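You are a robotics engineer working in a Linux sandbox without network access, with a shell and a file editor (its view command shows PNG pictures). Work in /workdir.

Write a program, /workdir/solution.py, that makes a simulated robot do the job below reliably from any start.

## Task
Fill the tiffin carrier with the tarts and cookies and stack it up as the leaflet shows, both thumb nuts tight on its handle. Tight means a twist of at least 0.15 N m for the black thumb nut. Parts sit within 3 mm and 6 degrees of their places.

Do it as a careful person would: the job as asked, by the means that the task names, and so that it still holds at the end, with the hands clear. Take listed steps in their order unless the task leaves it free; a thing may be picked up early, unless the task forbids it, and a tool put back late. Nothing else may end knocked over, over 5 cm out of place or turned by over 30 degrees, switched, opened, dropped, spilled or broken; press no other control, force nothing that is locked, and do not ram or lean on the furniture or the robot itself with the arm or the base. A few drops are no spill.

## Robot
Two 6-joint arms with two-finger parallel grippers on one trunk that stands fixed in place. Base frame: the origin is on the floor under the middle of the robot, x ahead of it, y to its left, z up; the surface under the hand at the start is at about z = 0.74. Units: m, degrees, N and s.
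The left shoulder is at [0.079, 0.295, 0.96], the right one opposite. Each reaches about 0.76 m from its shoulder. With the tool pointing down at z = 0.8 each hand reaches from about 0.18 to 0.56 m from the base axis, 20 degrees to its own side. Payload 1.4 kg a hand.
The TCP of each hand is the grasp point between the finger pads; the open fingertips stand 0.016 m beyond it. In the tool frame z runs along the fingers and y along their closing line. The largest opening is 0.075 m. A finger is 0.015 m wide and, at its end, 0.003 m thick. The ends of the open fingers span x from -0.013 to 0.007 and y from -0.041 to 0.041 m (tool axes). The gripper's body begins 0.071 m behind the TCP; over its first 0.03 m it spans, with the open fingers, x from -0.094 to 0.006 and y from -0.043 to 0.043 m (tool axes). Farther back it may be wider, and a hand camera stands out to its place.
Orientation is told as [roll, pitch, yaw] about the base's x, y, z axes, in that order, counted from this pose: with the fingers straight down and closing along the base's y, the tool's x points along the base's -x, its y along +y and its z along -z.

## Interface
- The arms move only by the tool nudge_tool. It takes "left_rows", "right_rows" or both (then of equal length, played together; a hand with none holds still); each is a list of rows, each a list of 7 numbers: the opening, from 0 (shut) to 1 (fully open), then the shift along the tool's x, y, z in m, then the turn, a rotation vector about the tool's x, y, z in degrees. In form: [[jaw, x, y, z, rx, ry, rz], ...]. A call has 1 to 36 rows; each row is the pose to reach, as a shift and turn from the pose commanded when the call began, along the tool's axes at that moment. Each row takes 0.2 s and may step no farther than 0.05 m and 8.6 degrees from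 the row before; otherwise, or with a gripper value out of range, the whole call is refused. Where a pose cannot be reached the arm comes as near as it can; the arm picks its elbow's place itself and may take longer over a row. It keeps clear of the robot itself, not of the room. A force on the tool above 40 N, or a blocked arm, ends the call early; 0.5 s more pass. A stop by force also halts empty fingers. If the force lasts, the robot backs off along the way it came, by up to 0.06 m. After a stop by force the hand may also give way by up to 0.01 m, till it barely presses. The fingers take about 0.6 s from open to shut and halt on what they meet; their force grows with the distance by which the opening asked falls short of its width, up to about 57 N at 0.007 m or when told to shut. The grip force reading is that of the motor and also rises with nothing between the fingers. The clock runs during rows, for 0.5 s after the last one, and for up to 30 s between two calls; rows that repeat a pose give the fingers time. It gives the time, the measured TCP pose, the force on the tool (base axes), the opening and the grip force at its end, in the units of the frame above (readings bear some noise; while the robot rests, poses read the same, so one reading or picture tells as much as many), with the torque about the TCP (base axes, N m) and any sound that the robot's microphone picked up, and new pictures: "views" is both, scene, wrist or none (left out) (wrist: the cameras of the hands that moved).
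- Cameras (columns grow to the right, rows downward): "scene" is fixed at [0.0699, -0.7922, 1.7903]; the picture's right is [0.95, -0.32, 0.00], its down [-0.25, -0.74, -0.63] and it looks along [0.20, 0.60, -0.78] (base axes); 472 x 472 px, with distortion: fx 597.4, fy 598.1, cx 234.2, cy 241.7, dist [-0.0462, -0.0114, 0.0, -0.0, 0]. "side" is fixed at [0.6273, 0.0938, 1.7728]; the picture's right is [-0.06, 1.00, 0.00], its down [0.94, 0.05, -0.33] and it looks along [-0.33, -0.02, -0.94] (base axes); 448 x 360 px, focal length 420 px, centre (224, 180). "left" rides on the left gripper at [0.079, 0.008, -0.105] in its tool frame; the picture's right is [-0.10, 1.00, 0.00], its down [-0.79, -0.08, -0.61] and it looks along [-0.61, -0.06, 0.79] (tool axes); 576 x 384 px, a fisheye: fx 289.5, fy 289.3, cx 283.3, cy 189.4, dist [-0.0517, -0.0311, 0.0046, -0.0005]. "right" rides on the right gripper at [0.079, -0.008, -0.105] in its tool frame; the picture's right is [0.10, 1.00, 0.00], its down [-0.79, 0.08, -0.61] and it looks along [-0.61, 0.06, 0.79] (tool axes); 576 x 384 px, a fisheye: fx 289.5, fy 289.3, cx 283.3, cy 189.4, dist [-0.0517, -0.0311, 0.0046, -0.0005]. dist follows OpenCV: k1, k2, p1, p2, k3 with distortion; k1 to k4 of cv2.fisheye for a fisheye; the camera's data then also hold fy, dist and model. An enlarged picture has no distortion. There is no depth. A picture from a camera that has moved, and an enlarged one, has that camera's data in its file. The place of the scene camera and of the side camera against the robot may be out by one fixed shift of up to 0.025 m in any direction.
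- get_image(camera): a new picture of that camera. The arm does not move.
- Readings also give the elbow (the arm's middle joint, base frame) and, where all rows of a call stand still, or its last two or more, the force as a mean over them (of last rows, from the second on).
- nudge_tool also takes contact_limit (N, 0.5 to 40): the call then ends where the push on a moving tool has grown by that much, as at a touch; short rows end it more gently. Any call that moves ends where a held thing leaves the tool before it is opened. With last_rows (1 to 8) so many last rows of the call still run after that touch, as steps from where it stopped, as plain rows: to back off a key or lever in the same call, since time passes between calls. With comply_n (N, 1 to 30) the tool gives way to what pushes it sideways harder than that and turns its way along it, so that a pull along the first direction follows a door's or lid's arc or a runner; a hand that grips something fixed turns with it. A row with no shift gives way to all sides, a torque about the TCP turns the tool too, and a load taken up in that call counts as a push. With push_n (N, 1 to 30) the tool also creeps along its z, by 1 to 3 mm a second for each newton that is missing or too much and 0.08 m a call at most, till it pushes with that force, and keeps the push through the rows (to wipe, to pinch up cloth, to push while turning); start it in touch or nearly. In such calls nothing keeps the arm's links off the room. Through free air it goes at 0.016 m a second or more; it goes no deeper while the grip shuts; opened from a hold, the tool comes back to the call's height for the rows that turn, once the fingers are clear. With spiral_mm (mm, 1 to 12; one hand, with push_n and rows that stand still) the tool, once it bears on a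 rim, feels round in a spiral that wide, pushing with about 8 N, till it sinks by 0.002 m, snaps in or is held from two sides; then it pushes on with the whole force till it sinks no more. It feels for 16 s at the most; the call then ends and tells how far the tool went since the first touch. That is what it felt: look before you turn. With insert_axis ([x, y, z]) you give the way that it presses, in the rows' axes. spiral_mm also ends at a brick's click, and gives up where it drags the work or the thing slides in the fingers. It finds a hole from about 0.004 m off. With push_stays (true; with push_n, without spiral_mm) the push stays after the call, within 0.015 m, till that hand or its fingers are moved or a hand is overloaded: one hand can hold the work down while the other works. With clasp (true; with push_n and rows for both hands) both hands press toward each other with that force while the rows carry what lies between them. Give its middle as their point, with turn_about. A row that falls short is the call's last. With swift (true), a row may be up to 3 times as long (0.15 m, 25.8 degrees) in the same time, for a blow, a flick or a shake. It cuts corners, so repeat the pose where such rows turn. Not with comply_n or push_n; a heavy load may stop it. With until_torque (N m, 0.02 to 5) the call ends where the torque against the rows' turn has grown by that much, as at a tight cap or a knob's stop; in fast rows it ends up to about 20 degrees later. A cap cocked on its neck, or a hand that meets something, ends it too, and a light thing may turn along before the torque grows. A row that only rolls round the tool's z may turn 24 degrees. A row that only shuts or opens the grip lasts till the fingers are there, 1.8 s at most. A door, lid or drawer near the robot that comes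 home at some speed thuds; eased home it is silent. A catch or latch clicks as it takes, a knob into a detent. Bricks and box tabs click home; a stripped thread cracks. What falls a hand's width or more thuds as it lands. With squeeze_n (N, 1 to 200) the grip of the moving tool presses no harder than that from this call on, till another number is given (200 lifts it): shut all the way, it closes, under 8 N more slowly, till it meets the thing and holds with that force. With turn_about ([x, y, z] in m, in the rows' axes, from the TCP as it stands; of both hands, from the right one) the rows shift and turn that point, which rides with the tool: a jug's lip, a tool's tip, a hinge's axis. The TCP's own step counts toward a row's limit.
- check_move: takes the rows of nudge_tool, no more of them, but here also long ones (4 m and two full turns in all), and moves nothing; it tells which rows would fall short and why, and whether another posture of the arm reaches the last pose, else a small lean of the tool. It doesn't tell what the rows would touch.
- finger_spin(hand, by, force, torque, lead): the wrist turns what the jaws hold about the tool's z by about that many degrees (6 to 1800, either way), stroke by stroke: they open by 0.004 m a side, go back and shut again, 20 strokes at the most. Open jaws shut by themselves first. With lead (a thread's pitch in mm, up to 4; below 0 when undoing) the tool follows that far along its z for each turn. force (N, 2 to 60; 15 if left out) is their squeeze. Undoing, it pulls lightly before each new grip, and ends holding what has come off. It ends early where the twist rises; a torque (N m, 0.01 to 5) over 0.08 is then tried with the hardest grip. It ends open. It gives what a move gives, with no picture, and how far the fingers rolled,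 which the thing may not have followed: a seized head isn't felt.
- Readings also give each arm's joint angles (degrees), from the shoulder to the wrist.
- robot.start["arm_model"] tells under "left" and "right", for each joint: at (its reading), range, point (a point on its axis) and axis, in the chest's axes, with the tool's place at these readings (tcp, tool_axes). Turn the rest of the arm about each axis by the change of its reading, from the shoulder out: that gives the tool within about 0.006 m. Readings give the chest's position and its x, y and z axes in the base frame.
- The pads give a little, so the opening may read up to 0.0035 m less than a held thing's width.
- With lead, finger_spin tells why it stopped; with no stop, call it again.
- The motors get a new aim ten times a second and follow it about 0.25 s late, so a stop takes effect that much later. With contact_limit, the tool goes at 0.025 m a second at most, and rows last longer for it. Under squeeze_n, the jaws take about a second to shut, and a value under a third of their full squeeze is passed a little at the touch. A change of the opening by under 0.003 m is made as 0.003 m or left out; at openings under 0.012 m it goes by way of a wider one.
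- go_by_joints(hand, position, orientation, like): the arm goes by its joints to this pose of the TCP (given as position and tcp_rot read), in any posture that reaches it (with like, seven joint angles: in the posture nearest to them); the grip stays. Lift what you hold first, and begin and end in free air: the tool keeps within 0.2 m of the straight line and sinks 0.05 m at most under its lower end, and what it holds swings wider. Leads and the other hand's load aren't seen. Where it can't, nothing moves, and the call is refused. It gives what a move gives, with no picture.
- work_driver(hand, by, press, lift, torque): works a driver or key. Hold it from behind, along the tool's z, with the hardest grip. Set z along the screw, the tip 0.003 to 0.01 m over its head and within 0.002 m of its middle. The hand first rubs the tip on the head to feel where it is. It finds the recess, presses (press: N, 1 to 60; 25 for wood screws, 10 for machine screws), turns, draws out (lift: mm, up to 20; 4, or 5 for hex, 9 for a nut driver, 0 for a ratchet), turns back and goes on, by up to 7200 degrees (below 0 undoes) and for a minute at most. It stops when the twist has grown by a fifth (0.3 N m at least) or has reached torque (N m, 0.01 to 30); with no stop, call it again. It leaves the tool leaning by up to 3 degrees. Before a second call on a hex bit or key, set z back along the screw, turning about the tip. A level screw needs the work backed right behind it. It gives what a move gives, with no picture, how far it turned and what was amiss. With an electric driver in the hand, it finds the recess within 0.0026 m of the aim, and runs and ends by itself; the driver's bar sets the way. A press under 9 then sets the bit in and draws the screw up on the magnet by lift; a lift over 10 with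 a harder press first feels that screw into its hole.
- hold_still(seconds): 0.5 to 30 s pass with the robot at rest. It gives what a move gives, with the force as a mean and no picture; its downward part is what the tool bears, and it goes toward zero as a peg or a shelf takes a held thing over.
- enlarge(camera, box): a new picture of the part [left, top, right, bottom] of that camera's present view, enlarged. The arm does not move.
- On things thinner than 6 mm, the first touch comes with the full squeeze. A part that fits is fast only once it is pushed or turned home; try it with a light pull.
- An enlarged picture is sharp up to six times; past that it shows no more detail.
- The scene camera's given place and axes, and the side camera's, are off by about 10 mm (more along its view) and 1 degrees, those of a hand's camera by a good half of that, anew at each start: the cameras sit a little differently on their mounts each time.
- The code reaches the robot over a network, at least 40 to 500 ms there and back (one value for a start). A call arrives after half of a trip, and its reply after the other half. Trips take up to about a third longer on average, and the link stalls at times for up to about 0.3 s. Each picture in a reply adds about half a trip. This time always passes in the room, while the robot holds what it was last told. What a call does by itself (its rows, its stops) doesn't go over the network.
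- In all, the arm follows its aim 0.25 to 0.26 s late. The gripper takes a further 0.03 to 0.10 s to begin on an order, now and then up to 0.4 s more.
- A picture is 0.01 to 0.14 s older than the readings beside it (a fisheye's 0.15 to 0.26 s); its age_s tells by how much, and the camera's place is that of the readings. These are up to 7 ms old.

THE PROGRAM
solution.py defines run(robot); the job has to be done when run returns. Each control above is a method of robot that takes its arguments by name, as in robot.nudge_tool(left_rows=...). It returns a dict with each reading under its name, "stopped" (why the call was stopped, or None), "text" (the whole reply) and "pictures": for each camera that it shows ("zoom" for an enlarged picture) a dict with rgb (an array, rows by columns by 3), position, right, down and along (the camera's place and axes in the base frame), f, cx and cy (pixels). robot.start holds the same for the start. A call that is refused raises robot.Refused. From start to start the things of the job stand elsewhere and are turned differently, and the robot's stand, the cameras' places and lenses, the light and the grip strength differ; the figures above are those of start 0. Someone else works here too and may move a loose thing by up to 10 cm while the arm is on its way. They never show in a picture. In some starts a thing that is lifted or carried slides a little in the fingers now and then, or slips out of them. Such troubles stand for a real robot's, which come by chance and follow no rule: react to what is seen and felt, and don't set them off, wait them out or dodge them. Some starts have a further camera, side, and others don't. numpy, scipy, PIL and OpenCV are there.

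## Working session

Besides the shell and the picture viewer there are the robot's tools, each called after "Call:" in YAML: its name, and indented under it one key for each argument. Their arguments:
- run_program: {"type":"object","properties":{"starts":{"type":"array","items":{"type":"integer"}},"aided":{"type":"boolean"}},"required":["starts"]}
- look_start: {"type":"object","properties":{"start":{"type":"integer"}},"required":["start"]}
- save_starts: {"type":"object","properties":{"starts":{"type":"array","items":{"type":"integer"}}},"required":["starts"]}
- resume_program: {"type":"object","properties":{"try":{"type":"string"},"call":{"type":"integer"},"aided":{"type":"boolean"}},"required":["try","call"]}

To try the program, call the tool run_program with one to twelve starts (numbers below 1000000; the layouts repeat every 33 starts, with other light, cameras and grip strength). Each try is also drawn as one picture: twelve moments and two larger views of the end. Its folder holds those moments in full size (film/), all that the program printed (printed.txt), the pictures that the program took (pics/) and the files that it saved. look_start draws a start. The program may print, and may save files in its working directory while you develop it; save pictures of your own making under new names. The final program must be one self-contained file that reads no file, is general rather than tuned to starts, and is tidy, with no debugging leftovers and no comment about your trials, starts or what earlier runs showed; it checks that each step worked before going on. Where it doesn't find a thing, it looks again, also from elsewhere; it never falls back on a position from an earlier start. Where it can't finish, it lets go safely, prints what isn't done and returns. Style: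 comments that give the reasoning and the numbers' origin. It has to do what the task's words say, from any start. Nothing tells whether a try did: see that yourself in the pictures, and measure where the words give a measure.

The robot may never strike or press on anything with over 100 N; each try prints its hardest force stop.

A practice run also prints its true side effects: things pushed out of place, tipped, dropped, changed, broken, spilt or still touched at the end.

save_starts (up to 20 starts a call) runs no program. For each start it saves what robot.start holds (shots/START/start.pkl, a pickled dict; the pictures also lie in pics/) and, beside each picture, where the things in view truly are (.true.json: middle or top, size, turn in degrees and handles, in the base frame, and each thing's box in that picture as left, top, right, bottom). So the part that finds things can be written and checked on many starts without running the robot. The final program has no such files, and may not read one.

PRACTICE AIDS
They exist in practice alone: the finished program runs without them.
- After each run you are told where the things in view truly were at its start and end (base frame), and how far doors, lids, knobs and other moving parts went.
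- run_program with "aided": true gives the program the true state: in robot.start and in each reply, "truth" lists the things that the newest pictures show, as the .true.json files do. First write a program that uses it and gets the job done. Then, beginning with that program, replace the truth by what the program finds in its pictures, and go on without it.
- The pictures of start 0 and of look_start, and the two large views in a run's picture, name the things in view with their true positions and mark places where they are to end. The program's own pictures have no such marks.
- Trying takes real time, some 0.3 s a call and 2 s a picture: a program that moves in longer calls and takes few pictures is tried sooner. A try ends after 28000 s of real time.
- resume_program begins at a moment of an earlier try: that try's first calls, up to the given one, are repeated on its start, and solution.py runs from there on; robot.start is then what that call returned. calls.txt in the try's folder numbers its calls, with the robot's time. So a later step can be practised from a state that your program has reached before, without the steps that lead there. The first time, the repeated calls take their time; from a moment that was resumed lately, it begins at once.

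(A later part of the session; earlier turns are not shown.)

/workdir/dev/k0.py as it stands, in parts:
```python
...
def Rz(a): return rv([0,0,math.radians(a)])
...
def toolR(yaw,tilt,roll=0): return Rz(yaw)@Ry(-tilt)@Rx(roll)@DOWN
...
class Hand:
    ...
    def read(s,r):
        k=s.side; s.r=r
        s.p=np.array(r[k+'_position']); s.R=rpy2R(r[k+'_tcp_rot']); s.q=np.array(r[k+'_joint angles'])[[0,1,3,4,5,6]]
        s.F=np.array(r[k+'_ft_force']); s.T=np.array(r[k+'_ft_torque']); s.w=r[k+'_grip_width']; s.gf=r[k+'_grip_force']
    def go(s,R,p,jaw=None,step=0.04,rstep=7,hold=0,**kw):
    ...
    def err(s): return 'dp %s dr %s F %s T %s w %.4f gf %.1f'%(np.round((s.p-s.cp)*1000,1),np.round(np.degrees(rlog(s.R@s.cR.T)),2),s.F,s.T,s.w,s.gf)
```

Call:
run_program:
  starts: [0]

```text
start 0: the program ran to its end; ended at 124 s after 107 calls; force stops 0; side effects: none; picture: runs/005_start0/film.png
truly, at the start (base frame, m): tiffin carrier base middle [0.44, 0.05, 0.803], turned -90.0 degrees; green tiffin tier middle [0.304, 0.433, 0.755], turned 18.0 degrees; baked pineapple tart middle [0.394, -0.184, 0.759], turned 106.0 degrees; baked pineapple tart middle [0.228, -0.188, 0.751], turned -98.0 degrees; baked pineapple tart middle [0.243, 0.108, 0.751], turned -37.0 degrees; baked pineapple tart middle [0.553, -0.034, 0.751], turned 155.0 degrees; yellow tiffin tier middle [0.262, 0.234, 0.755], turned -75.0 degrees; chocolate tart middle [0.506, -0.097, 0.754], turned -96.0 degrees; chocolate tart middle [0.554, 0.081, 0.751], turned -48.0 degrees; chocolate tart middle [0.627, -0.234, 0.751], turned 127.0 degrees; chocolate tart middle [0.33, -0.331, 0.751], turned -125.0 degrees; pink tiffin tier middle [0.497, 0.372, 0.755], turned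 0.0 degrees; cashew cookie middle [0.253, -0.009, 0.751], turned 142.0 degrees; cashew cookie middle [0.51, -0.17, 0.751], turned 29.0 degrees; cashew cookie middle [0.276, -0.278, 0.751], turned 82.0 degrees; cashew cookie middle [0.27, -0.337, 0.751], turned -170.0 degrees
truly, at the end (base frame, m): tiffin carrier base middle [0.44, 0.05, 0.803], turned -90.0 degrees; green tiffin tier middle [0.304, 0.433, 0.755], turned 18.0 degrees; baked pineapple tart middle [0.394, -0.184, 0.759], turned 106.0 degrees; baked pineapple tart middle [0.228, -0.188, 0.751], turned -98.0 degrees; baked pineapple tart middle [0.243, 0.108, 0.751], turned -37.0 degrees; baked pineapple tart middle [0.553, -0.034, 0.751], turned 155.0 degrees; yellow tiffin tier middle [0.262, 0.234, 0.755], turned -75.0 degrees; chocolate tart middle [0.506, -0.097, 0.754], turned -96.0 degrees; chocolate tart middle [0.554, 0.081, 0.751], turned -48.0 degrees; chocolate tart middle [0.627, -0.234, 0.751], turned 127.0 degrees; chocolate tart middle [0.33, -0.331, 0.751], turned -125.0 degrees; pink tiffin tier middle [0.497, 0.372, 0.755], turned 0.0 degrees; cashew cookie middle [0.253, -0.009, 0.751], turned 142.0 degrees; cashew cookie middle [0.51, -0.17, 0.751], turned 29.0 degrees; cashew cookie middle [0.276, -0.278, 0.751], turned 82.0 degrees; cashew cookie middle [0.27, -0.337, 0.751], turned -170.0 degrees
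 ] F [-4.3 -2.4 -1.3] T [0.   0.03 0.08] w 0.0750 gf 0.1
1 2 105.2 [-0.4  0.4 -0.1] dp [-0.3 -0.7  1. ] dr [0.39 0.   0.1 ] F [-1.9 -0.2 -0.5] T [0.05 0.   0.02] w 0.0750 gf 0.0
1 2 106.2 [-0.3  1.8  0.2] dp [-0.6 -0.9  1.2] dr [0.39 0.   0.2 ] F [-1.5 -1.8  0.2] T [ 0.02  0.   -0.02] w 0.0750 gf 0.2
2 1 107.2 [-0.3  0.6  0.3] dp [-0.9 -0.3  0.5] dr [0.39 0.   0.2 ] F [-1.9 -1.3  0.2] T [0.03 0.   0.  ] w 0.0750 gf 0.0
2 1 108.2 [-0.1  0.4  0.2] dp [-1.   0.1 -0.3] dr [0.39 0.   0.1 ] F [-4.9 -0.8 -1.3] T [ 0.03 -0.03  0.  ] w 0.0750 gf 0.1
2 1 109.1 [0.9 0.7 1.8] dp [-0.1  0.8  0.5] dr [ 0.48 -0.1   0.23] F [ 0.9 -0.6 -0.8] T [-0.01 -0.07  0.05] w 0.0750 gf 0.0
2 1 110.1 [-0.1 -0.6 -0.2] dp [-0.2  0.2 -0.7] dr [ 0.48 -0.1   0.13] F [-1.8 -0.8 -0.7] T [ 0.02 -0.02  0.01] w 0.0750 gf 0.1
2 1 111.2 [-0.1 -0.6  1.1] dp [-0.3 -0.4 -0.6] dr [0.39 0.1  0.  ] F [-6.5 -2.3 -1.8] T [ 0.01 -0.06 -0.04] w 0.0750 gf 0.1
2 1 112.2 [-0.3  0.9  1.2] dp [-0.6  0.5 -0.4] dr [0.39 0.1  0.2 ] F [-1.9 -1.2 -0.3] T [ 0.03 -0.03  0.01] w 0.0750 gf 0.1
2 -1 113.2 [ 0.1 -0.2 -0.1] dp [-0.5  0.3  0.5] dr [0.39 0.1  0.1 ] F [-0.6 -0.6 -0.8] T [0.06 0.01 0.  ] w 0.0750 gf 0.0
2 -1 114.1 [0.  0.2 0.1] dp [-0.5  0.5  1.6] dr [0.39 0.1  0.2 ] F [-0.2  0.1  0.4] T [0.02 0.02 0.01] w 0.0750 gf 0.1
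2 -1 115.1 [ 0.4 -0.5  0. ] dp [-0.1 -0.   2.6] dr [0.39 0.   0.1 ] F [3.7 1.4 1.4] T [0.02 0.05 0.02] w 0.0750 gf 0.0
2 -1 116.1 [ 0.   0.2 -1. ] dp [-0.1  0.2  2.6] dr [0.39 0.   0.1 ] F [0.  0.4 0.8] T [0.02 0.02 0.02] w 0.0750 gf 0.1
2 -1 117.1 [-0.3 -0.1 -1.3] dp [-0.4  0.1  2.3] dr [0.39 0.   0.1 ] F [1.  0.4 0.6] T [0.04 0.04 0.01] w 0.0750 gf 0.0
2 -1 118.1 [ 0.4  0.5 -0.3] dp [0.  0.6 3. ] dr [ 0.48 -0.1   0.13] F [ 0.7 -0.8  1.2] T [ 0.03  0.05 -0.01] w 0.0750 gf 0.1
2 -1 119.0 [ 0.1 -0.2 -0.2] dp [0.1 0.4 3.8] dr [ 0.48 -0.1   0.13] F [ 0.4 -0.2  1.2] T [0.   0.06 0.02] w 0.0750 gf 0.1
2 -1 120.0 [ 0.1  0.2 -1.4] dp [0.2 0.6 3.4] dr [ 0.48 -0.2   0.13] F [ 1.   0.5 -0.1] T [ 0.   -0.01 -0.03] w 0.0750 gf 0.0
2 2 121.0 [-0.5 -0.4  0.1] dp [-0.3  0.2  1.5] dr [ 0.48 -0.1   0.13] F [3.3 0.6 0.2] T [0.02 0.05 0.01] w 0.0750 gf 0.0
2 2 122.0 [-1.  -0.2 -0.2] dp [-1.3 -0.  -0.7] dr [0.39 0.2  0.1 ] F [-0.8  0.5 -0.4] T [-0.01  0.01  0.  ] w 0.0750 gf 0.1
2 2 123.0 [0.2 0.2 1.3] dp [-1.1  0.2 -1.4] dr [0.39 0.1  0.1 ] F [-0.6 -1.2 -0.4] T [ 0.01 -0.04  0.  ] w 0.0750 gf 0.0
2 2 123.9 [0.6 0.1 2.4] dp [-0.5  0.3 -1. ] dr [0.39 0.2  0.1 ] F [-1.4 -1.5 -1.1] T [0.04 0.   0.01] w 0.0750 gf 0.0
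```

```bash
cd /workdir/runs/005_start0; cut -c1-170 printed.txt | head -95 | sed 's/  */ /g'; python3 -c "
import pickle
from PIL import Image
L=pickle.load(open('log.pkl','rb'))
Z=[l for l in L if 'dist' not in l['pic']]
print([(l['tag'],l['pic']['rgb'].shape,l['pic']['f']) for l in Z])
W=Image.new('RGB',(576*3,384*2))
for i,l in enumerate(Z+[L[1]]): W.paste(Image.fromarray(l['pic']['rgb']),((i%3)*576,(i//3)*384))
W.save('/tmp/a.png')"
```

```text
t: 2.5
left_position: [0.3181, 0.2292, 0.9565]
left_tcp_rot: [0.2, 1.1, -0.1]
left_ft_force: [-0.7, 0.0, 0.4]
left_mean force: [0.03, -0.01, -0.19]
left_ft_torque: [0.0, 0.03, 0.02]
left_grip_width: 0.075
left_grip_force: 0.1
left_joint angles: [13.2, 9.6, 0.0, 99.7, 71.8, 89.9, 13.1]
left_elbow: [0.1222, 0.285, 1.2202]
right_position: [0.2802, -0.2999, 0.999]
right_tcp_rot: [-0.7, -0.3, -0.1]
right_ft_force: [1.7, 0.1, 1.2]
right_mean force: [1.06, 0.03, 0.55]
right_ft_torque: [-0.08, -0.05, -0.04]
right_grip_width: 0.075
right_grip_force: 0.1
right_joint angles: [0.5, -1.9, 0.0, 102.1, 79.5, 90.7, 0.5]
right_elbow: [0.071, -0.3, 1.224]
right joints allow a turn about the tool's z of: [120.0, -120.0]
chest position: [0.0001, -0.0001, 0.96]
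chest axes: [[1.0, 0.0, 0.0], [0.0, 1.0, 0.0], [0.0, 0.0, 1.0]]
dp [ 0.2 0.1 -1. ] dr [-0.7 -0.3 -0.1] F [1.7 0.1 1.2] T [-0.08 -0.05 -0.04] w 0.0750 gf 0.1
0 4.1 None dp [ 0.8 -0.1 -0.2] dr [0.1 0. 0.1] F [0.9 0. 0.9] T [0. 0.02 0.03] w 0.0750 gf 0.1 [1.000e-01 3.000e+00 1.061e+02 7.090e+01 9.010e+01 2.000e-01]
1 6.3 None dp [-1.5 -0.5 -0.5] dr [ 0.09 -0.1 0.07] F [-0.7 -0.1 -0.4] T [ 0.01 -0.02 -0.01] w 0.0750 gf 0.0 [ 0.1 20.3 91.9 87.7 90. 0.2]
2 8.5 None dp [-2.1 1.4 0.8] dr [ 0. -0.1 0.1] F [-1.9 0.2 -0.6] T [ 0. -0.01 -0.01] w 0.0750 gf 0.0 [-0.2 25.1 87.3 67.5 90. -0.1]
pink [355.31936846 165.91279184]
lid [207.3291646 175.01556471]
3 11.3 None dp [-1.5 -0.1 0.8] dr [-0. 0.3 0. ] F [1.7 0.6 0.4] T [0.01 0.06 0.02] w 0.0750 gf 0.1 [ 0. 27.9 86.8 55.5 89.9 -0.1]
4 13.3 None dp [-0.2 0. 1. ] dr [-0. -0.2 0. ] F [4. 0.7 1.4] T [ 0. 0.05 -0.02] w 0.0750 gf 0.0 [ 0. 30.6 88.2 41.1 90. 0. ]
pink [372.0162645 46.60019635]
5 15.7 None dp [-3.4 0.1 -0.4] dr [-0.09 0.5 -0.05] F [-1.8 0.1 0.4] T [0. 0.02 0.04] w 0.0750 gf 0.0 [ 0. 33.2 86.9 30.4 89.9 0. ]
6 18.9 None dp [ 2.8 0.1 -1.7] dr [ 0.21 0.07 -0.2 ] F [ 1.6 0. -0.7] T [ 0.02 0.02 -0.05] w 0.0750 gf 0.0 [-4.6 23.9 89.6 66.6 90.2 40.1]
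7 23.1 None dp [ 0.1 1. -1. ] dr [-0. 0.14 0.4 ] F [ 3. -0.7 -0.2] T [-0.01 0. 0. ] w 0.0750 gf 0.1 [ 4.6 23.3 90.3 66.5 90. -39.9]
8 26.1 None dp [ 1. 0.9 -0.9] dr [-0. 0.1 0.2] F [ 2.1 -0.5 -0.1] T [-0.02 -0.01 0.02] w 0.0750 gf 0.1 [ 7.2 17.1 98.7 64.3 90. -82.6]
9 29.5 None dp [-0.9 1.7 0.6] dr [-0.37 -0.25 -0.4 ] F [-3.2 2.6 -1.6] T [-0.04 -0.02 -0.01] w 0.0750 gf 0.1 [29. 44.1 50.2 85.3 89.8 -1.4]
base [254.81455119 132.31230295]
10 32.1 None dp [ 2.5 -0.2 -0.3] dr [-0.03 0.13 0.07] F [ 3.8 -1.5 2.5] T [0.03 0. 0. ] w 0.0750 gf 0.1 [28.9 27.7 76.2 61.2 89.6 -1. ]
11 34.7 None dp [0.9 2.5 1.8] dr [ 0.1 -0.4 -0.2] F [-1.6 1.5 0.5] T [-0.02 -0.03 0. ] w 0.0750 gf 0.1 [36.6 32.9 73. 73.8 90.3 36.5]
handle [268.46562661 62.26874846]
12 38.2 None dp [ 2. 0.9 -1.2] dr [ 0.7 -0.4 0.1] F [1.3 0.8 0.4] T [ 0.04 -0.06 0.05] w 0.0750 gf 0.1 [ 0.2 2.9 106.5 70.3 90.7 0.3]
0 40.4 None dp [-3.2 -3. -0.4] dr [-0.4 0.1 0.1] F [-1.9 -0.9 -1.8] T [-0.03 -0.01 0.01] w 0.0750 gf 0.0 [ 19.3 5.8 103.2 71.2 90.4 19.2]
1 42.5 None dp [-1.8 -0.6 -1.3] dr [-0.09 -0.9 0.03] F [-2.5 0. -0.3] T [-0.03 0.01 0. ] w 0.0750 gf 0.1 [16.6 22.7 88.3 87.4 84.7 15.7]
2 44.9 None dp [-0.9 1.8 1.8] dr [ 0.3 -0. -0.1] F [-0.2 -0.1 0.2] T [ 0.01 0.02 -0.02] w 0.0750 gf 0.0 [14.1 33. 75.1 71.8 89.7 14.1]
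3 47.1 None dp [-1.3 1.4 1.2] dr [ 0.28 -0.2 0. ] F [ 0.3 -0.4 -0.9] T [ 0.03 -0.01 -0.04] w 0.0750 gf 0.2 [13.4 33.1 84.1 43.1 94.3 12.7]
4 49.1 None dp [-3.1 0. 3.4] dr [0.35 0.1 0.3 ] F [-2.5 -1. -0.6] T [ 0.05 -0.02 0.06] w 0.0750 gf 0.0 [18.6 38.4 77.3 35.5 98.7 16.1]
5 52.4 None dp [ 0.1 -0.9 -0.2] dr [-0.07 -0.21 -0.3 ] F [ 1.8 0.8 -0.2] T [-0.02 -0.03 -0.03] w 0.0750 gf 0.1 [ 19.3 27.8 83.6 68.5 90.1 -25.3]
6 56.5 None dp [-0.6 1.4 -1.2] dr [-0.14 0.28 0.7 ] F [2.2 0.5 0.4] T [0.01 0.03 0.02] w 0.0750 gf 0.0 [10.9 24.6 88.5 67.2 90.1 55.2]
7 62.1 None dp [ 1. -0.8 -0.6] dr [-0.1 0.3 -0.4] F [2.2 0.2 0.4] T [-0.02 0.02 -0.03] w 0.0750 gf 0.0 [ 22.7 23. 90.7 66.7 90. -66.9]
8 65.5 None dp [-0.4 -1.3 1.2] dr [ 0.28 -0.3 -0.07] F [-2.5 -1.3 -1. ] T [ 0.03 0. -0.02] w 0.0750 gf 0.1 [32.5 40.3 55.9 68.5 90.6 2.6]
9 68.3 None dp [ 1.4 -1.3 -0.7] dr [ 0. -0.3 0.5] F [2.9 0.8 0.6] T [ 0.02 -0.05 0.01] w 0.0750 gf 0.1 [ 19.2 6.4 102.4 70.8 90.1 18.7]
0 1 71.9 [ 2. 0. -0.4] dp [-2.6 1.6 0.2] dr [0.39 0.3 0.1 ] F [-1.6 -0.5 0.1] T [ 0. -0.01 -0.02] w 0.0750 gf 0.0
0 1 72.9 [2.1 0.6 0.4] dp [-1.5 2.2 0.6] dr [0.39 0.1 0.1 ] F [-1.6 -0.4 -0.2] T [ 0.06 0.02 -0.03] w 0.0750 gf 0.0
0 1 73.9 [ 0.9 0. -0.2] dp [-1.6 2.2 0.4] dr [0.39 0.1 0.1 ] F [-2. -1.1 0.4] T [ 0.01 0.03 -0.02] w 0.0750 gf 0.0
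0 1 74.8 [1.3 0.2 0.3] dp [-1.3 2.4 0.7] dr [ 0.48 -0. 0.13] F [-1.2 1.2 0.8] T [ 0.01 0. -0.04] w 0.0750 gf 0.0
0 1 75.8 [ 1. -1.4 -0.2] dp [-1.3 1. 0.5] dr [0.39 0. 0.1 ] F [-2.3 0.3 -0.9] T [ 0.02 -0.01 -0.03] w 0.0750 gf 0.0
0 1 76.8 [1.7 0.7 0. ] dp [-0.6 1.7 0.5] dr [0.39 0. 0.1 ] F [-5.8 -2.1 -2.4] T [ 0.04 -0.05 0.02] w 0.0750 gf 0.0
0 -1 77.8 [0. 0. 0.3] dp [0.4 1.7 0.8] dr [0.39 0. 0.1 ] F [-1.1 0. 0.2] T [ 0.04 0.01 -0.01] w 0.0750 gf 0.1
0 -1 78.8 [-1.2 -0.7 -1.7] dp [ 0.2 1. -0.9] dr [0.39 0.2 0.1 ] F [3.7 0.9 1.4] T [0. 0.05 0.01] w 0.0750 gf 0.1
0 -1 79.7 [-0.1 0.3 -0.2] dp [ 1.1 1.3 -1.1] dr [0.39 0.2 0.1 ] F [1.1 1.1 0.8] T [-0.01 0.03 0.04] w 0.0750 gf 0.1
0 -1 80.7 [-1.3 -0.5 -0.5] dp [ 0.8 0.8 -1.6] dr [0.29 0.3 0.08] F [6.5 2.5 0.3] T [-0.04 0.05 0. ] w 0.0750 gf 0.1
0 -1 81.7 [-0.9 0.6 -0.1] dp [ 0.9 1.4 -1.7] dr [0.29 0.4 0.18] F [1.5 0.8 0.6] T [0.03 0.02 0.01] w 0.0750 gf 0.1
0 -1 82.7 [-1.5 0.1 0. ] dp [ 0.4 1.5 -1.7] dr [0.29 0.5 0.18] F [2.1 1.1 0.7] T [0.05 0.02 0. ] w 0.0750 gf 0.1
0 -1 83.7 [-1.4 -0.9 -0.4] dp [ 0. 0.6 -2.1] dr [0.29 0.4 0.18] F [2.9 0.7 0.2] T [0.02 0.04 0. ] w 0.0750 gf 0.1
0 -1 84.6 [-0.5 0.2 0.9] dp [ 0.5 0.8 -1.2] dr [0.29 0.4 0.18] F [ 3. 0.4 -0.2] T [0.06 0.04 0. ] w 0.0750 gf 0.0
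0 2 85.6 [ 0.2 -0.2 0. ] dp [-1.3 0.6 -1.2] dr [0.29 0.4 0.18] F [-2.3 -1.4 -0.8] T [ 0. -0.02 0.02] w 0.0750 gf 0.0
0 2 86.6 [1.5 0. 1.7] dp [-1.8 0.6 0.5] dr [0.39 0.1 0.1 ] F [-2.1 -0.1 -1.1] T [-0.01 -0.01 -0.02] w 0.0750 gf 0.0
0 2 87.6 [1.8 0.3 1.2] dp [-2. 0.9 1.7] dr [0.39 0. 0.1 ] F [-2. -0.8 -0.9] T [0.04 0.02 0. ] w 0.0750 gf 0.1
0 2 88.6 [1.7 1.5 0.4] dp [-2.3 2.4 2.1] dr [ 0.39 -0.1 0.2 ] F [-5.5 -1.6 -1.7] T [ 0.04 -0.05 0.06] w 0.0750 gf 0.0
1 1 89.5 [ 0.4 -1.1 -0.2] dp [-1.9 0.3 1.9] dr [ 0.39 -0.1 0.1 ] F [-2.2 -1.2 -0.2] T [ 0. -0.01 -0.04] w 0.0750 gf 0.1
1 1 90.5 [ 0.6 1.7 -0.1] dp [-1.3 1. 1.8] dr [ 0.39 -0.1 0.3 ] F [-6.4 -1.8 -1.7] T [ 0.05 -0.04 0.06] w 0.0750 gf 0.2
1 1 91.5 [ 0.8 0.3 -0.2] dp [-0.5 0.3 1.6] dr [0.39 0. 0.2 ] F [-5.3 -2. -1.2] T [0.06 0.01 0.03] w 0.0750 gf 0.1
1 1 92.5 [0. 0.2 0.3] dp [-0.5 -0.5 1.9] dr [ 0.39 -0.1 0.2 ] F [-2.5 -1.2 -1.1] T [ 0.03 -0.01 0.02] w 0.0750 gf 0.0
1 1 93.5 [-0.3 0.8 -0.4] dp [-0.8 -0.7 1.5] dr [ 0.48 -0. 0.13] F [-1.1 -1.2 0.5] T [0.01 0.02 0.04] w 0.0750 gf 0.1
1 1 94.4 [-0.3 0.8 0.1] dp [-1.1 -0.9 1.6] dr [0.48 0. 0.23] F [-1.2 -0.6 0.2] T [ 0.03 -0.03 0. ] w 0.0750 gf 0.0
1 -1 95.4 [ 0.4 -0.1 -0.1] dp [-0.7 -0. 1.5] dr [ 0.48 -0. 0.13] F [-1.6 -1.3 -0.6] T [0.01 0.05 0.03] w 0.0750 gf 0.0
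1 -1 96.4 [ 0.3 -1. -0.1] dp [-0.4 -0. 1.4] dr [ 0.48 -0. 0.03] F [-3.9 -1.8 -1. ] T [ 0.04 -0.03 -0.05] w 0.0750 gf 0.1
1 -1 97.4 [ 0.1 -0.3 0.1] dp [-0.3 0.7 1.5] dr [ 0.48 -0. 0.03] F [ 0.1 0.5 -0.4] T [ 0.01 0. -0.01] w 0.0750 gf 0.0
1 -1 98.4 [0. 0. 0.] dp [-0.3 1.7 1.5] dr [ 0.48 -0. 0.03] F [-0.7 -0.5 -0.7] T [ 0.04 -0.01 -0.02] w 0.0750 gf 0.1
1 -1 99.3 [ 0.2 -0.9 0. ] dp [-0.1 1.8 1.5] dr [0.39 0. 0.1 ] F [0.7 0.1 0.9] T [0.02 0.01 0.02] w 0.0750 gf 0.0
1 -1 100.3 [ 0. -0.2 -0.1] dp [-0.1 2.6 1.4] dr [0.39 0. 0.2 ] F [-4. -1.1 -1.1] T [ 0. -0.03 0.01] w 0.0750 gf 0.2
1 -1 101.3 [ 0.1 -1.1 0. ] dp [0. 2.5 1.4] dr [0.39 0. 0.1 ] F [ 0.3 -0.7 -0.3] T [ 0. 0.01 -0.07] w 0.0750 gf 0.0
1 -1 102.3 [ 0.4 -1. -0.1] dp [0.4 2.5 1.3] dr [ 0.39 -0. 0. ] F [0.4 1.5 1. ] T [-0.03 0.02 -0.03] w 0.0750 gf 0.0
1 2 103.3 [-0.1 0.4 0. ] dp [0.3 0.9 1.3] dr [0.39 0. 0.1 ] F [-0.3 -0.1 0.4] T [ 0. 0.02 -0.01] w 0.0750 gf 0.1
1 2 104.2 [-0.2 2. -0.2] dp [0.1 0.9 1.1] dr [0.39 0. 0.3 ] F [-4.3 -2.4 -1.3] T [0. 0.03 0.08] w 0.0750 gf 0.1
1 2 105.2 [-0.4 0.4 -0.1] dp [-0.3 -0.7 1. ] dr [0.39 0. 0.1 ] F [-1.9 -0.2 -0.5] T [0.05 0. 0.02] w 0.0750 gf 0.0
1 2 106.2 [-0.3 1.8 0.2] dp [-0.6 -0.9 1.2] dr [0.39 0. 0.2 ] F [-1.5 -1.8 0.2] T [ 0.02 0. -0.02] w 0.0750 gf 0.2
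2 1 107.2 [-0.3 0.6 0.3] dp [-0.9 -0.3 0.5] dr [0.39 0. 0.2 ] F [-1.9 -1.3 0.2] T [0.03 0. 0. ] w 0.0750 gf 0.0
2 1 108.2 [-0.1 0.4 0.2] dp [-1. 0.1 -0.3] dr [0.39 0. 0.1 ] F [-4.9 -0.8 -1.3] T [ 0.03 -0.03 0. ] w 0.0750 gf 0.1
2 1 109.1 [0.9 0.7 1.8] dp [-0.1 0.8 0.5] dr [ 0.48 -0.1 0.23] F [ 0.9 -0.6 -0.8] T [-0.01 -0.07 0.05] w 0.0750 gf 0.0
2 1 110.1 [-0.1 -0.6 -0.2] dp [-0.2 0.2 -0.7] dr [ 0.48 -0.1 0.13] F [-1.8 -0.8 -0.7] T [ 0.02 -0.02 0.01] w 0.0750 gf 0.1
2 1 111.2 [-0.1 -0.6 1.1] dp [-0.3 -0.4 -0.6] dr [0.39 0.1 0. ] F [-6.5 -2.3 -1.8] T [ 0.01 -0.06 -0.04] w 0.0750 gf 0.1
2 1 112.2 [-0.3 0.9 1.2] dp [-0.6 0.5 -0.4] dr [0.39 0.1 0.2 ] F [-1.9 -1.2 -0.3] T [ 0.03 -0.03 0.01] w 0.0750 gf 0.1
2 -1 113.2 [ 0.1 -0.2 -0.1] dp [-0.5 0.3 0.5] dr [0.39 0.1 0.1 ] F [-0.6 -0.6 -0.8] T [0.06 0.01 0. ] w 0.0750 gf 0.0
2 -1 114.1 [0. 0.2 0.1] dp [-0.5 0.5 1.6] dr [0.39 0.1 0.2 ] F [-0.2 0.1 0.4] T [0.02 0.02 0.01] w 0.0750 gf 0.1
[('L2pink', (576, 576, 3), 782.6), ('L2lid', (576, 576, 3), 781.0), ('L4pink', (576, 576, 3), 382.3), ('L9base', (576, 576, 3), 342.2), ('L11handle', (576, 576, 3), 506.2)]
```

View /tmp/a.png

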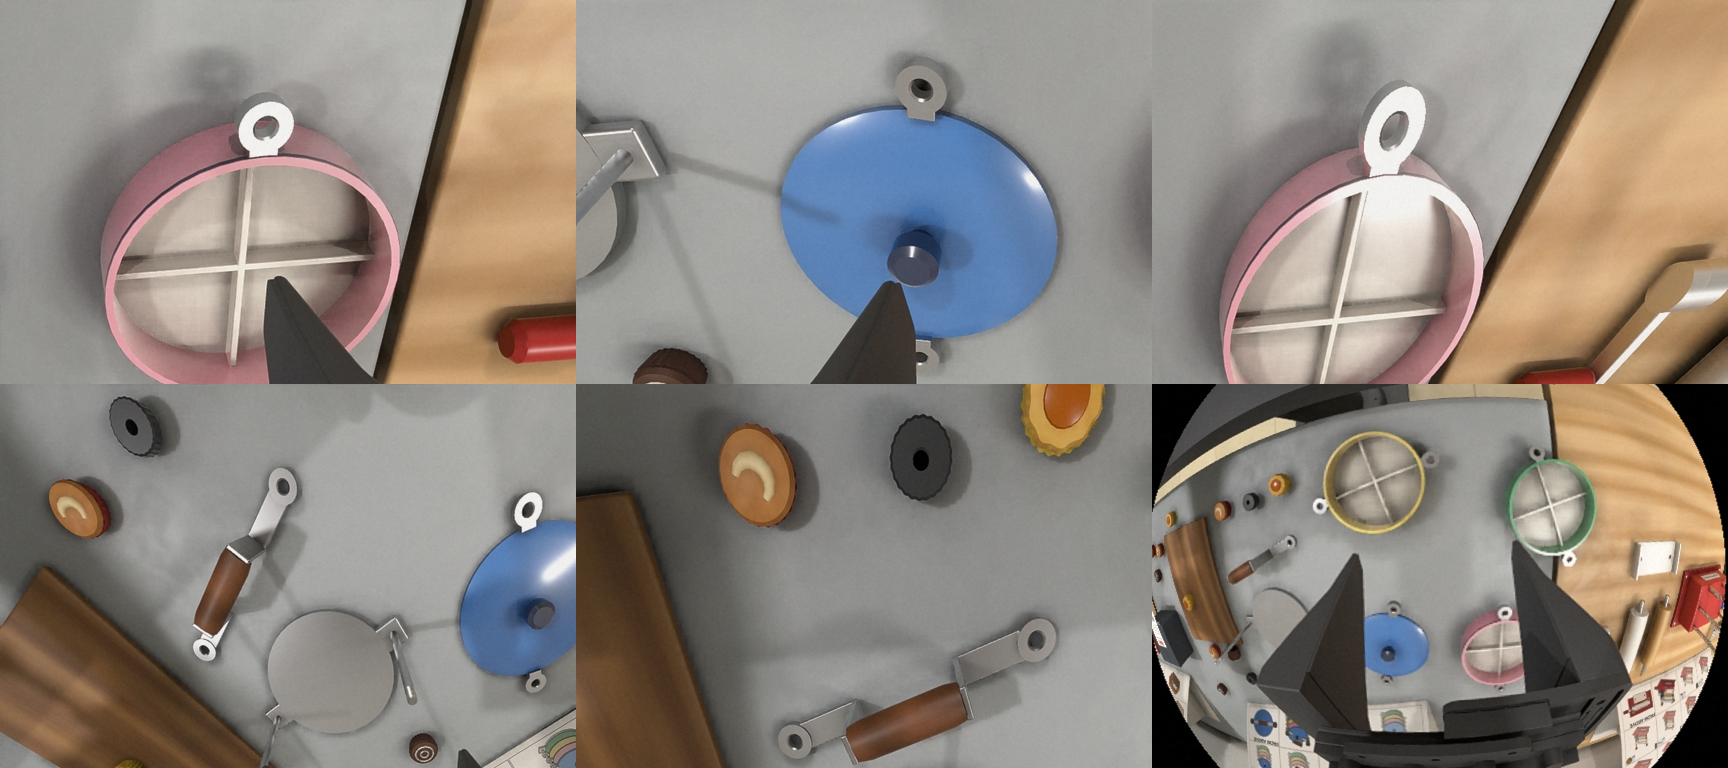

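```bash
cd /workdir/dev; cat > v0.py <<'EOF'
from k0 import *
from PIL import Image
from scipy.optimize import least_squares
import pickle, json
class Cam:
    def __init__(s,p):
        s.rgb=p['rgb']; s.C=np.array(p['position'],float); A=np.array([p['right'],p['down'],p['along']],float).T
        u,_,vt=np.linalg.svd(A); s.R=u@vt
        s.f=np.array([p['f'],p.get('fy',p['f'])]); s.c=np.array([p['cx'],p['cy']]); s.model=p.get('model'); s.k=p.get('dist')
    def pix(s,v):
        v=np.asarray(v,float)
        if s.model=='fisheye':
            n=np.hypot(v[...,0],v[...,1])+1e-12; th=np.arctan2(n,v[...,2]); k=s.k; t2=np.minimum(th,1.35)**2
            g=th*(1+t2*(k[0]+t2*(k[1]+t2*(k[2]+t2*k[3]))))/n
            return v[...,:2]*g[...,None]*s.f+s.c
        x=v[...,:2]/np.maximum(v[...,2:],1e-6)
        if s.model=='radial':
            r2=np.minimum((x**2).sum(-1,keepdims=True),1); x=x*(1+r2*(s.k[0]+r2*(s.k[1]+r2*s.k[4])))
        return x*s.f+s.c
    def proj(s,X): return s.pix((np.asarray(X)-s.C)@s.R)
    def rayc(s,u):
        x=(np.asarray(u,float)-s.c)/s.f
        if s.model=='fisheye':
            r=np.linalg.norm(x,axis=-1)+1e-12; th=r.copy(); k=s.k
            for _ in range(25): t2=np.minimum(th,1.35)**2; th=r/(1+t2*(k[0]+t2*(k[1]+t2*(k[2]+t2*k[3]))))
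            return np.concatenate([x*(np.sin(th)/r)[...,None],np.cos(th)[...,None]],-1)
        if s.model=='radial':
            y=x.copy()
            for _ in range(10): r2=(y**2).sum(-1,keepdims=True); y=x/(1+r2*(s.k[0]+r2*(s.k[1]+r2*s.k[4])))
            x=y
        v=np.concatenate([x,np.ones(x.shape[:-1]+(1,))],-1); return v/np.linalg.norm(v,axis=-1,keepdims=True)
    def ray(s,u): return s.rayc(u)@s.R.T
    def hit(s,u,z):
        d=s.ray(u); return s.C+d*((z-s.C[2])/d[...,2:])
    def ortho(s,z,x0,x1,y0,y1,res):
        X,Y=np.meshgrid(np.arange(x1,x0,-res),np.arange(y1,y0,-res),indexing='ij')
        u=s.proj(np.stack([X,Y,np.full_like(X,z)],-1)).astype(np.float32)
        return cv2.remap(s.rgb,u[...,0],u[...,1],cv2.INTER_LINEAR)
def truth(i):
    T={}
    for c in ['scene','side','left','right']:
        for t in json.load(open('/workdir/shots/%d/pics/000_%s.true.json'%(i%33,c)))['things']: T[(t['name'],tuple(t['centre']))]=t
    return list(T.values())
def circ(c,r,n=64,a0=0,a1=360):
    a=np.radians(np.linspace(a0,a1,n)); return np.array(c)+r*np.stack([np.cos(a),np.sin(a),0*a],1)
def draw(im,u,col=(255,0,255),sc=1):
    cv2.polylines(im,[np.round(((u+.5)*sc-.5)*16).astype(np.int32)],False,col,1,cv2.LINE_AA,4)
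def sheet(ims,nc,fn='/tmp/a.png'):
    h=max(i.shape[0] for i in ims); w=max(i.shape[1] for i in ims); nr=-(-len(ims)//nc)
    W=np.zeros((nr*h,nc*w,3),np.uint8)
    for k,i in enumerate(ims): W[k//nc*h:k//nc*h+i.shape[0],k%nc*w:k%nc*w+i.shape[1]]=i if i.ndim==3 else i[...,None]
    Image.fromarray(W).save(fn)
EOF
cat > /tmp/t.py <<'EOF'
import sys; sys.path.insert(0,'/workdir/dev')
from v0 import *
L=pickle.load(open('/workdir/runs/005_start0/log.pkl','rb'))
T=truth(0); ims=[]
for l in L:
    if l['tag'] not in ['L0','L1','L5','L8','L9','R0','R4','R7','R8']: continue
    c=Cam(l['pic']); im=c.rgb.copy()
    for t in T:
        x,y,_=t['centre']
        if 'tier' in t['name']: draw(im,c.proj(circ([x,y,0.77],0.055)))
        elif 'base' in t['name']: draw(im,c.proj(circ([x,y,0.746],0.055)))
        else: draw(im,c.proj(circ([x,y,t['foot_top_z'][1]-0.004],0.0145)))
    ims.append(im)
sheet(ims,3)
EOF
python3 /tmp/t.py
```

```text
(no output)
```

View /tmp/a.png

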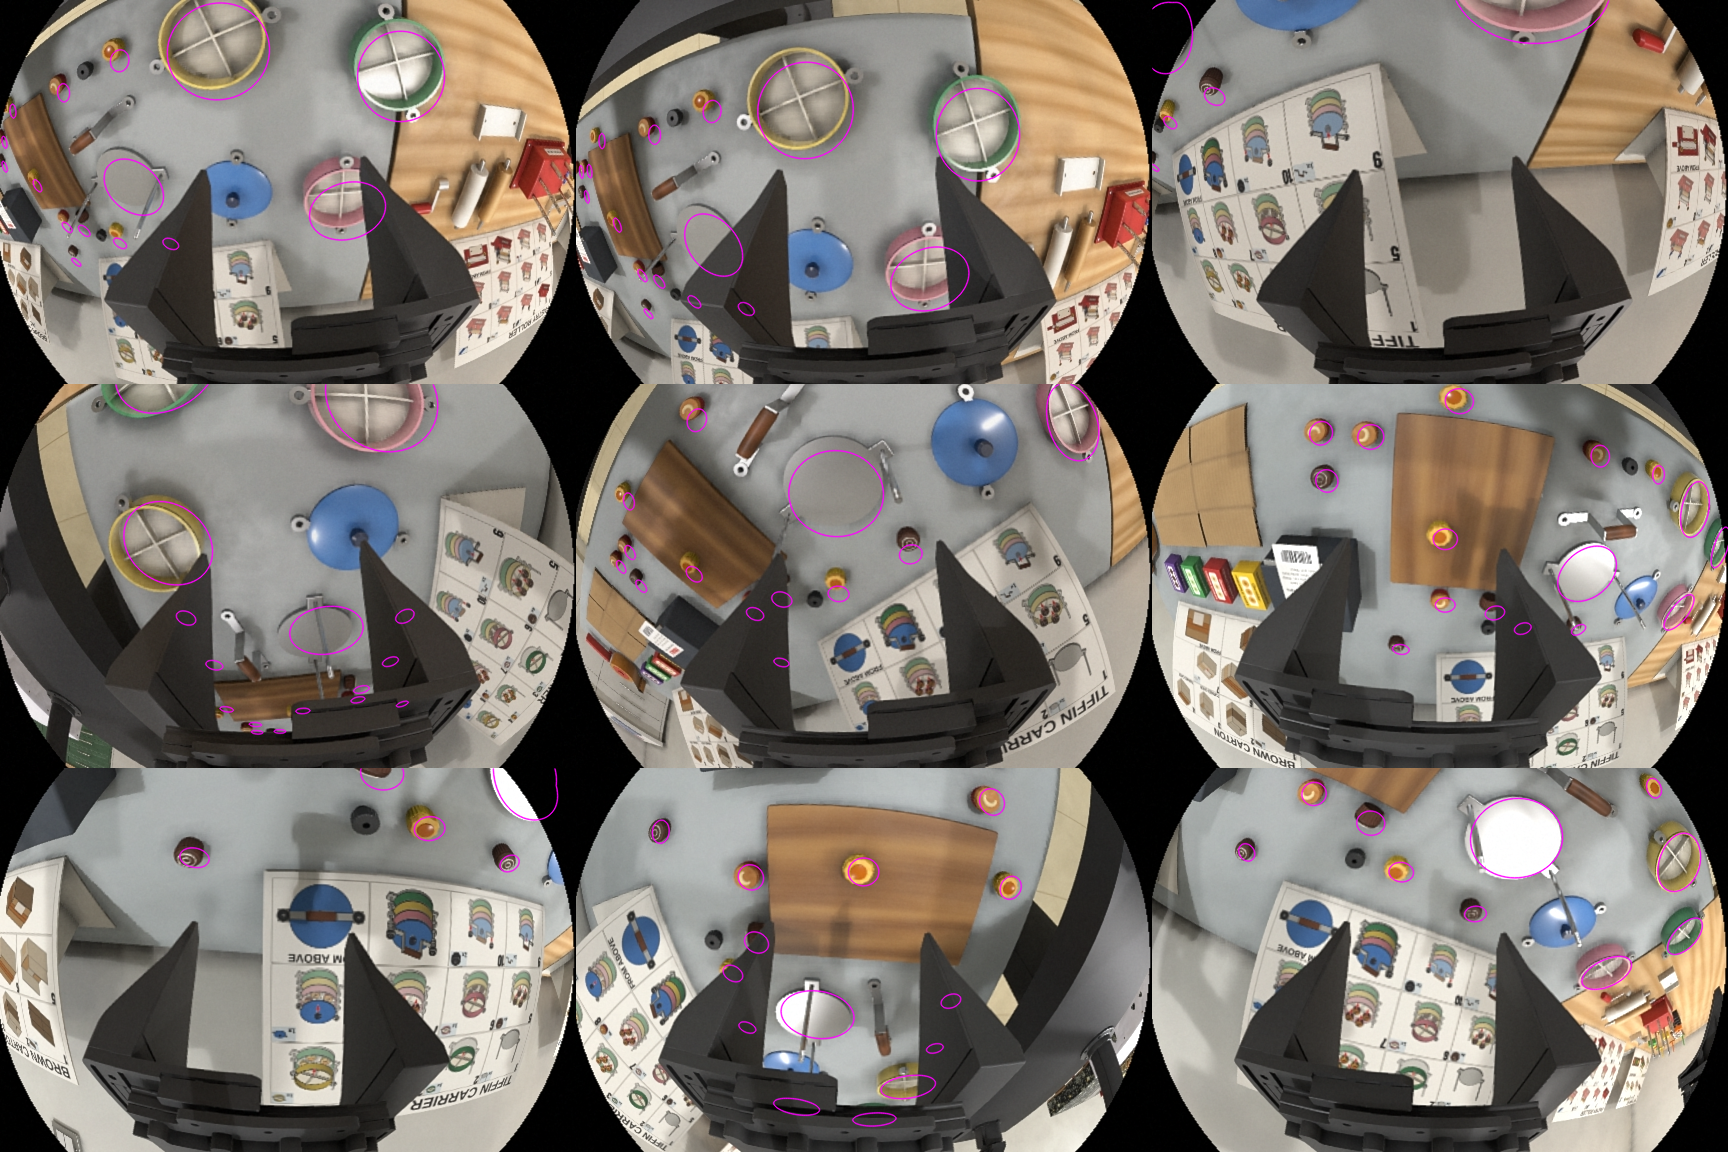

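```bash
cd /workdir/dev; python3 - <<'EOF'
s=open('v0.py').read()
cam=s[s.index('class Cam:'):s.index('def truth')]
open('c0.py','w').write(cam+'''
import pickle
LOG=[]
LAST={}
def snap(robot,h,tag,box=None,cam=None):
    cam=cam or h.side
    r=robot.get_image(camera=cam) if box is None else robot.enlarge(camera=cam,box=[int(b) for b in box])
    p=r['pictures'][cam if box is None else 'zoom']
    if box is None: LAST[cam]=Cam(p)
    LOG.append(dict(tag=tag,cam=cam,pic=p,p=h.p,R=h.R,q=h.q,cp=h.cp,cR=h.cR,w=h.w,F=h.F,T=h.T))
    return Cam(p)
def zoom(robot,h,tag,X,rad,cam=None):
    cam=cam or h.side; c=LAST[cam]; u=c.proj(X); hw=max(12,rad*c.f[0]/np.linalg.norm(np.array(X)-c.C)); H,W=c.rgb.shape[:2]
    b=[max(0,u[0]-hw),max(0,u[1]-hw),min(W,u[0]+hw),min(H,u[1]+hw)]
    try: return snap(robot,h,tag,b,cam)
    except robot.Refused as e: print('refused',tag,b,e)
def save(): pickle.dump(LOG,open('log.pkl','wb'))
''')
EOF
cat > e2.py <<'EOF'
def run(robot):
    L=Hand(robot,'left'); Rr=Hand(robot,'right')
    for c in ['scene','side']: LAST[c]=Cam(robot.start['pictures'][c])
    L.go(toolR(0,0),[0.25,0.45,1.02])
    Rr.go(toolR(0,0),[0.3,-0.3,1.05])
    for c in ['scene','side']:
        snap(robot,L,c,cam=c)
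        for nm,X,rad in [('base',[0.44,0.05,0.8],0.09),('lid',[0.5,0.21,0.75],0.08),('pink',[0.497,0.372,0.755],0.08),('yellow',[0.262,0.234,0.755],0.08),('handle',[0.335,0.03,0.76],0.08),('past',[0.53,-0.08,0.75],0.06)]:
            zoom(robot,L,c+'_'+nm,X,rad,c)
    Rr.go(toolR(20,45),[0.45,-0.15,1.08])
    Rr.go(toolR(30,90),[0.52,-0.02,1.1])
    for roll,jaw in [(0,1),(0,0.4),(0,0),(90,0),(90,1),(-90,1)]:
        Rr.go(toolR(30,90)@Rz(roll),[0.52,-0.02,1.1],jaw=jaw,hold=4); print(Rr.err())
        zoom(robot,Rr,'g%d_%g'%(roll,jaw),Rr.p-Rr.R[:,2]*0.09,0.15,'side')
        zoom(robot,Rr,'gz%d_%g'%(roll,jaw),Rr.p-Rr.R[:,2]*0.02,0.055,'side')
    Rr.go(toolR(30,90),[0.52,-0.02,1.1])
    Rr.go(toolR(20,45),[0.45,-0.15,1.08])
    Rr.go(toolR(0,0),[0.4,-0.2,0.95])
    for jaw in [1,0.7,0.4,0]:
        Rr.go(toolR(0,0),[0.4,-0.2,0.95],jaw=jaw,hold=4); print(Rr.err())
        snap(robot,Rr,'jaw%g'%jaw); zoom(robot,Rr,'zjaw%g'%jaw,Rr.p,0.045)
    for i,(p,yaw,tilt) in enumerate([([0.48,-0.12,0.83],0,0),([0.52,-0.12,0.80],0,25),([0.3,-0.3,0.82],0,0),([0.27,-0.02,0.84],20,0)]):
        Rr.go(Rr.cR,Rr.cp+[0,0,0.1],jaw=1)
        Rr.go(toolR(yaw,tilt),np.array(p)+[0,0,0.1]); Rr.go(toolR(yaw,tilt),p,hold=2); print(Rr.err())
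        snap(robot,Rr,'R%d'%i)
        for nm,X in [[('side',[0.506,-0.097,0.754]),('cash',[0.51,-0.17,0.751]),('pine',[0.553,-0.034,0.751])],[('side',[0.506,-0.097,0.754]),('cash',[0.51,-0.17,0.751]),('pine',[0.553,-0.034,0.751]),('nut',[0.57,-0.08,0.75])],[('choc',[0.33,-0.331,0.751]),('cash',[0.276,-0.278,0.751])],[('nut',[0.247,0.055,0.75]),('pine',[0.243,0.108,0.751]),('handle',[0.335,0.03,0.76])]][i]:
            zoom(robot,Rr,'R%d'%i+nm,X,0.08 if nm=='handle' else 0.028)
    Rr.go(Rr.cR,Rr.cp+[0,0,0.15]); Rr.go(toolR(0,0),[0.3,-0.3,1.0])
    for i,(p,yaw,tilt,nm,X) in enumerate([([0.4,0.37,0.82],0,25,'pink',[0.497,0.372,0.76]),([0.4,0.22,0.82],0,25,'lid',[0.5,0.21,0.75]),([0.48,0.22,0.85],0,0,'lid',[0.5,0.21,0.75]),([0.29,0.234,0.86],0,0,'yellow',[0.262,0.234,0.755]),([0.38,0.05,0.9],-10,15,'base',[0.44,0.05,0.8]),([0.44,0.05,0.92],0,15,'base',[0.44,0.05,0.8])]):
        L.go(L.cR,[*L.cp[:2],0.96],jaw=1)
        L.go(toolR(yaw,tilt),[*p[:2],0.96]); L.go(toolR(yaw,tilt),p,hold=2); print(L.err())
        snap(robot,L,'L%d'%i); zoom(robot,L,'L%d'%i+nm,X,0.08)
        if nm=='base':
            zoom(robot,L,'L%drod0'%i,[0.44,0.115,0.855],0.025); zoom(robot,L,'L%drod1'%i,[0.44,-0.015,0.855],0.025)
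        if nm=='pink': zoom(robot,L,'L%deye'%i,[0.432,0.372,0.765],0.022)
        if nm=='lid': zoom(robot,L,'L%deye'%i,[0.437,0.21,0.745],0.022)
    save()
EOF
cat k0.py c0.py e2.py > ../solution.py
```

```text
(no output)
```

Call:
run_program:
  starts: [0]

```text
start 0: the program ran to its end; ended at 126 s after 118 calls; force stops 0; side effects: none; picture: runs/006_start0/film.png
truly, at the start (base frame, m): tiffin carrier base middle [0.44, 0.05, 0.803], turned -90.0 degrees; green tiffin tier middle [0.304, 0.433, 0.755], turned 18.0 degrees; baked pineapple tart middle [0.394, -0.184, 0.759], turned 106.0 degrees; baked pineapple tart middle [0.228, -0.188, 0.751], turned -98.0 degrees; baked pineapple tart middle [0.243, 0.108, 0.751], turned -37.0 degrees; baked pineapple tart middle [0.553, -0.034, 0.751], turned 155.0 degrees; yellow tiffin tier middle [0.262, 0.234, 0.755], turned -75.0 degrees; chocolate tart middle [0.506, -0.097, 0.754], turned -96.0 degrees; chocolate tart middle [0.554, 0.081, 0.751], turned -48.0 degrees; chocolate tart middle [0.627, -0.234, 0.751], turned 127.0 degrees; chocolate tart middle [0.33, -0.331, 0.751], turned -125.0 degrees; pink tiffin tier middle [0.497, 0.372, 0.755], turned 0.0 degrees; cashew cookie middle [0.253, -0.009, 0.751], turned 142.0 degrees; cashew cookie middle [0.51, -0.17, 0.751], turned 29.0 degrees; cashew cookie middle [0.276, -0.278, 0.751], turned 82.0 degrees; cashew cookie middle [0.27, -0.337, 0.751], turned -170.0 degrees
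truly, at the end (base frame, m): tiffin carrier base middle [0.44, 0.05, 0.803], turned -90.0 degrees; green tiffin tier middle [0.304, 0.433, 0.755], turned 18.0 degrees; baked pineapple tart middle [0.394, -0.184, 0.759], turned 106.0 degrees; baked pineapple tart middle [0.228, -0.188, 0.751], turned -98.0 degrees; baked pineapple tart middle [0.243, 0.108, 0.751], turned -37.0 degrees; baked pineapple tart middle [0.553, -0.034, 0.751], turned 155.0 degrees; yellow tiffin tier middle [0.262, 0.234, 0.755], turned -75.0 degrees; chocolate tart middle [0.503, -0.097, 0.754], turned -106.0 degrees; chocolate tart middle [0.554, 0.081, 0.751], turned -48.0 degrees; chocolate tart middle [0.627, -0.234, 0.751], turned 127.0 degrees; chocolate tart middle [0.33, -0.331, 0.751], turned -125.0 degrees; pink tiffin tier middle [0.497, 0.372, 0.755], turned 0.0 degrees; cashew cookie middle [0.253, -0.009, 0.751], turned 142.0 degrees; cashew cookie middle [0.51, -0.17, 0.751], turned 29.0 degrees; cashew cookie middle [0.273, -0.278, 0.751], turned 78.0 degrees; cashew cookie middle [0.27, -0.337, 0.751], turned -170.0 degrees
dp [ -7.7  52.1 -10.2] dr [ 0.42 -0.43 -0.4 ] F [0.8 0.1 0.7] T [-0.02  0.02  0.01] w 0.0750 gf 0.0
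dp [ -7.7  52.6 -10.9] dr [ 0.27 -0.42 -0.2 ] F [-0.2 -1.6  0.8] T [-0.01  0.03 -0.02] w 0.0300 gf 0.0
dp [ -8.   52.9 -11.7] dr [ 0.17 -0.36 -0.3 ] F [-0.1 -0.2  0.2] T [ 0.01 -0.01 -0.01] w 0.0000 gf 44.0
dp [ -8.2  54.7 -11.6] dr [-0.25 -0.37  0.  ] F [0.8 0.1 0.1] T [-0.06 -0.01  0.01] w 0.0000 gf 43.9
dp [ -8.2  54.2 -11.9] dr [ 0.06 -0.31  0.  ] F [-0.2  0.5  0.4] T [-0.03  0.02 -0.01] w 0.0748 gf 0.0
dp [ -7.9  53.7 -11.5] dr [ 0.34 -0.38 -0.  ] F [-0.4 -0.1  0.9] T [-0.02 -0.01  0.02] w 0.0748 gf 0.1
dp [ -7.4  54.7 -13.5] dr [ 0.  -0.7  0.3] F [-1.7  0.3  0.6] T [ 0.   -0.01  0.  ] w 0.0748 gf 0.1
dp [ -7.7  54.5 -13.7] dr [-0.1 -0.6  0.2] F [-2.  -0.1 -0.7] T [-0.03 -0.03  0.02] w 0.0526 gf 0.0
dp [ -7.2  54.1 -13.8] dr [-0.1 -0.5  0.2] F [-1.7 -0.7 -0.2] T [ 0.01 -0.05  0.  ] w 0.0297 gf 0.1
dp [ -7.5  54.6 -13.1] dr [-0.2 -0.4  0.1] F [-2.7 -0.5 -0.6] T [ 0.   -0.01  0.02] w 0.0000 gf 44.1
dp [ -4.4  56.  -45.5] dr [ 0.5  -1.3  -0.19] F [-0.1 -0.1  1.1] T [-0.03 -0.01  0.01] w 0.0748 gf 0.2
dp [  2.9  55.9 -43. ] dr [ 0.61 -2.8  -0.39] F [ 0.  -0.5  5.7] T [-0.2  -0.06 -0.06] w 0.0748 gf 0.3
dp [ -4.3  53.2 -56.9] dr [ 0.2 -0.7 -0.1] F [-0.1 -0.3  6.7] T [ 0.22 -0.03 -0.04] w 0.0746 gf 0.1
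dp [ -6.6  56.9 -57.4] dr [ 0.43 -0.59 -0.2 ] F [0.  0.2 0.1] T [-0.03 -0.01 -0.04] w 0.0748 gf 0.1
dp [1.  2.3 3.5] dr [ 0.09 -0.2   0.04] F [ 0.5 -0.1  1.4] T [-0.01  0.02  0.01] w 0.0750 gf 0.0
dp [ 0.1 -1.3  3.1] dr [-0.27 -0.2  -0.23] F [ 0.3 -0.3  0.8] T [-0.01  0.04 -0.02] w 0.0750 gf 0.1
dp [-2.   0.1  2.9] dr [ 0.  -2.7  0.1] F [ 0.9 -1.2  1. ] T [0.   0.05 0.05] w 0.0750 gf 0.0
dp [-4.3 -0.9 -3.5] dr [-0.2 -2.4 -0. ] F [-0.1  0.8  1.2] T [0. 0. 0.] w 0.0750 gf 0.0
dp [-2.4 -0.3  0.6] dr [-0.51 -2.35 -0.03] F [ 0.7 -0.6  0.9] T [ 0.03  0.03 -0.01] w 0.0750 gf 0.0
dp [-5.8 -1.6  2. ] dr [-0.39 -2.4  -0.31] F [ 1.1 -0.8  0.3] T [-0.01  0.03 -0.03] w 0.0750 gf 0.0
```

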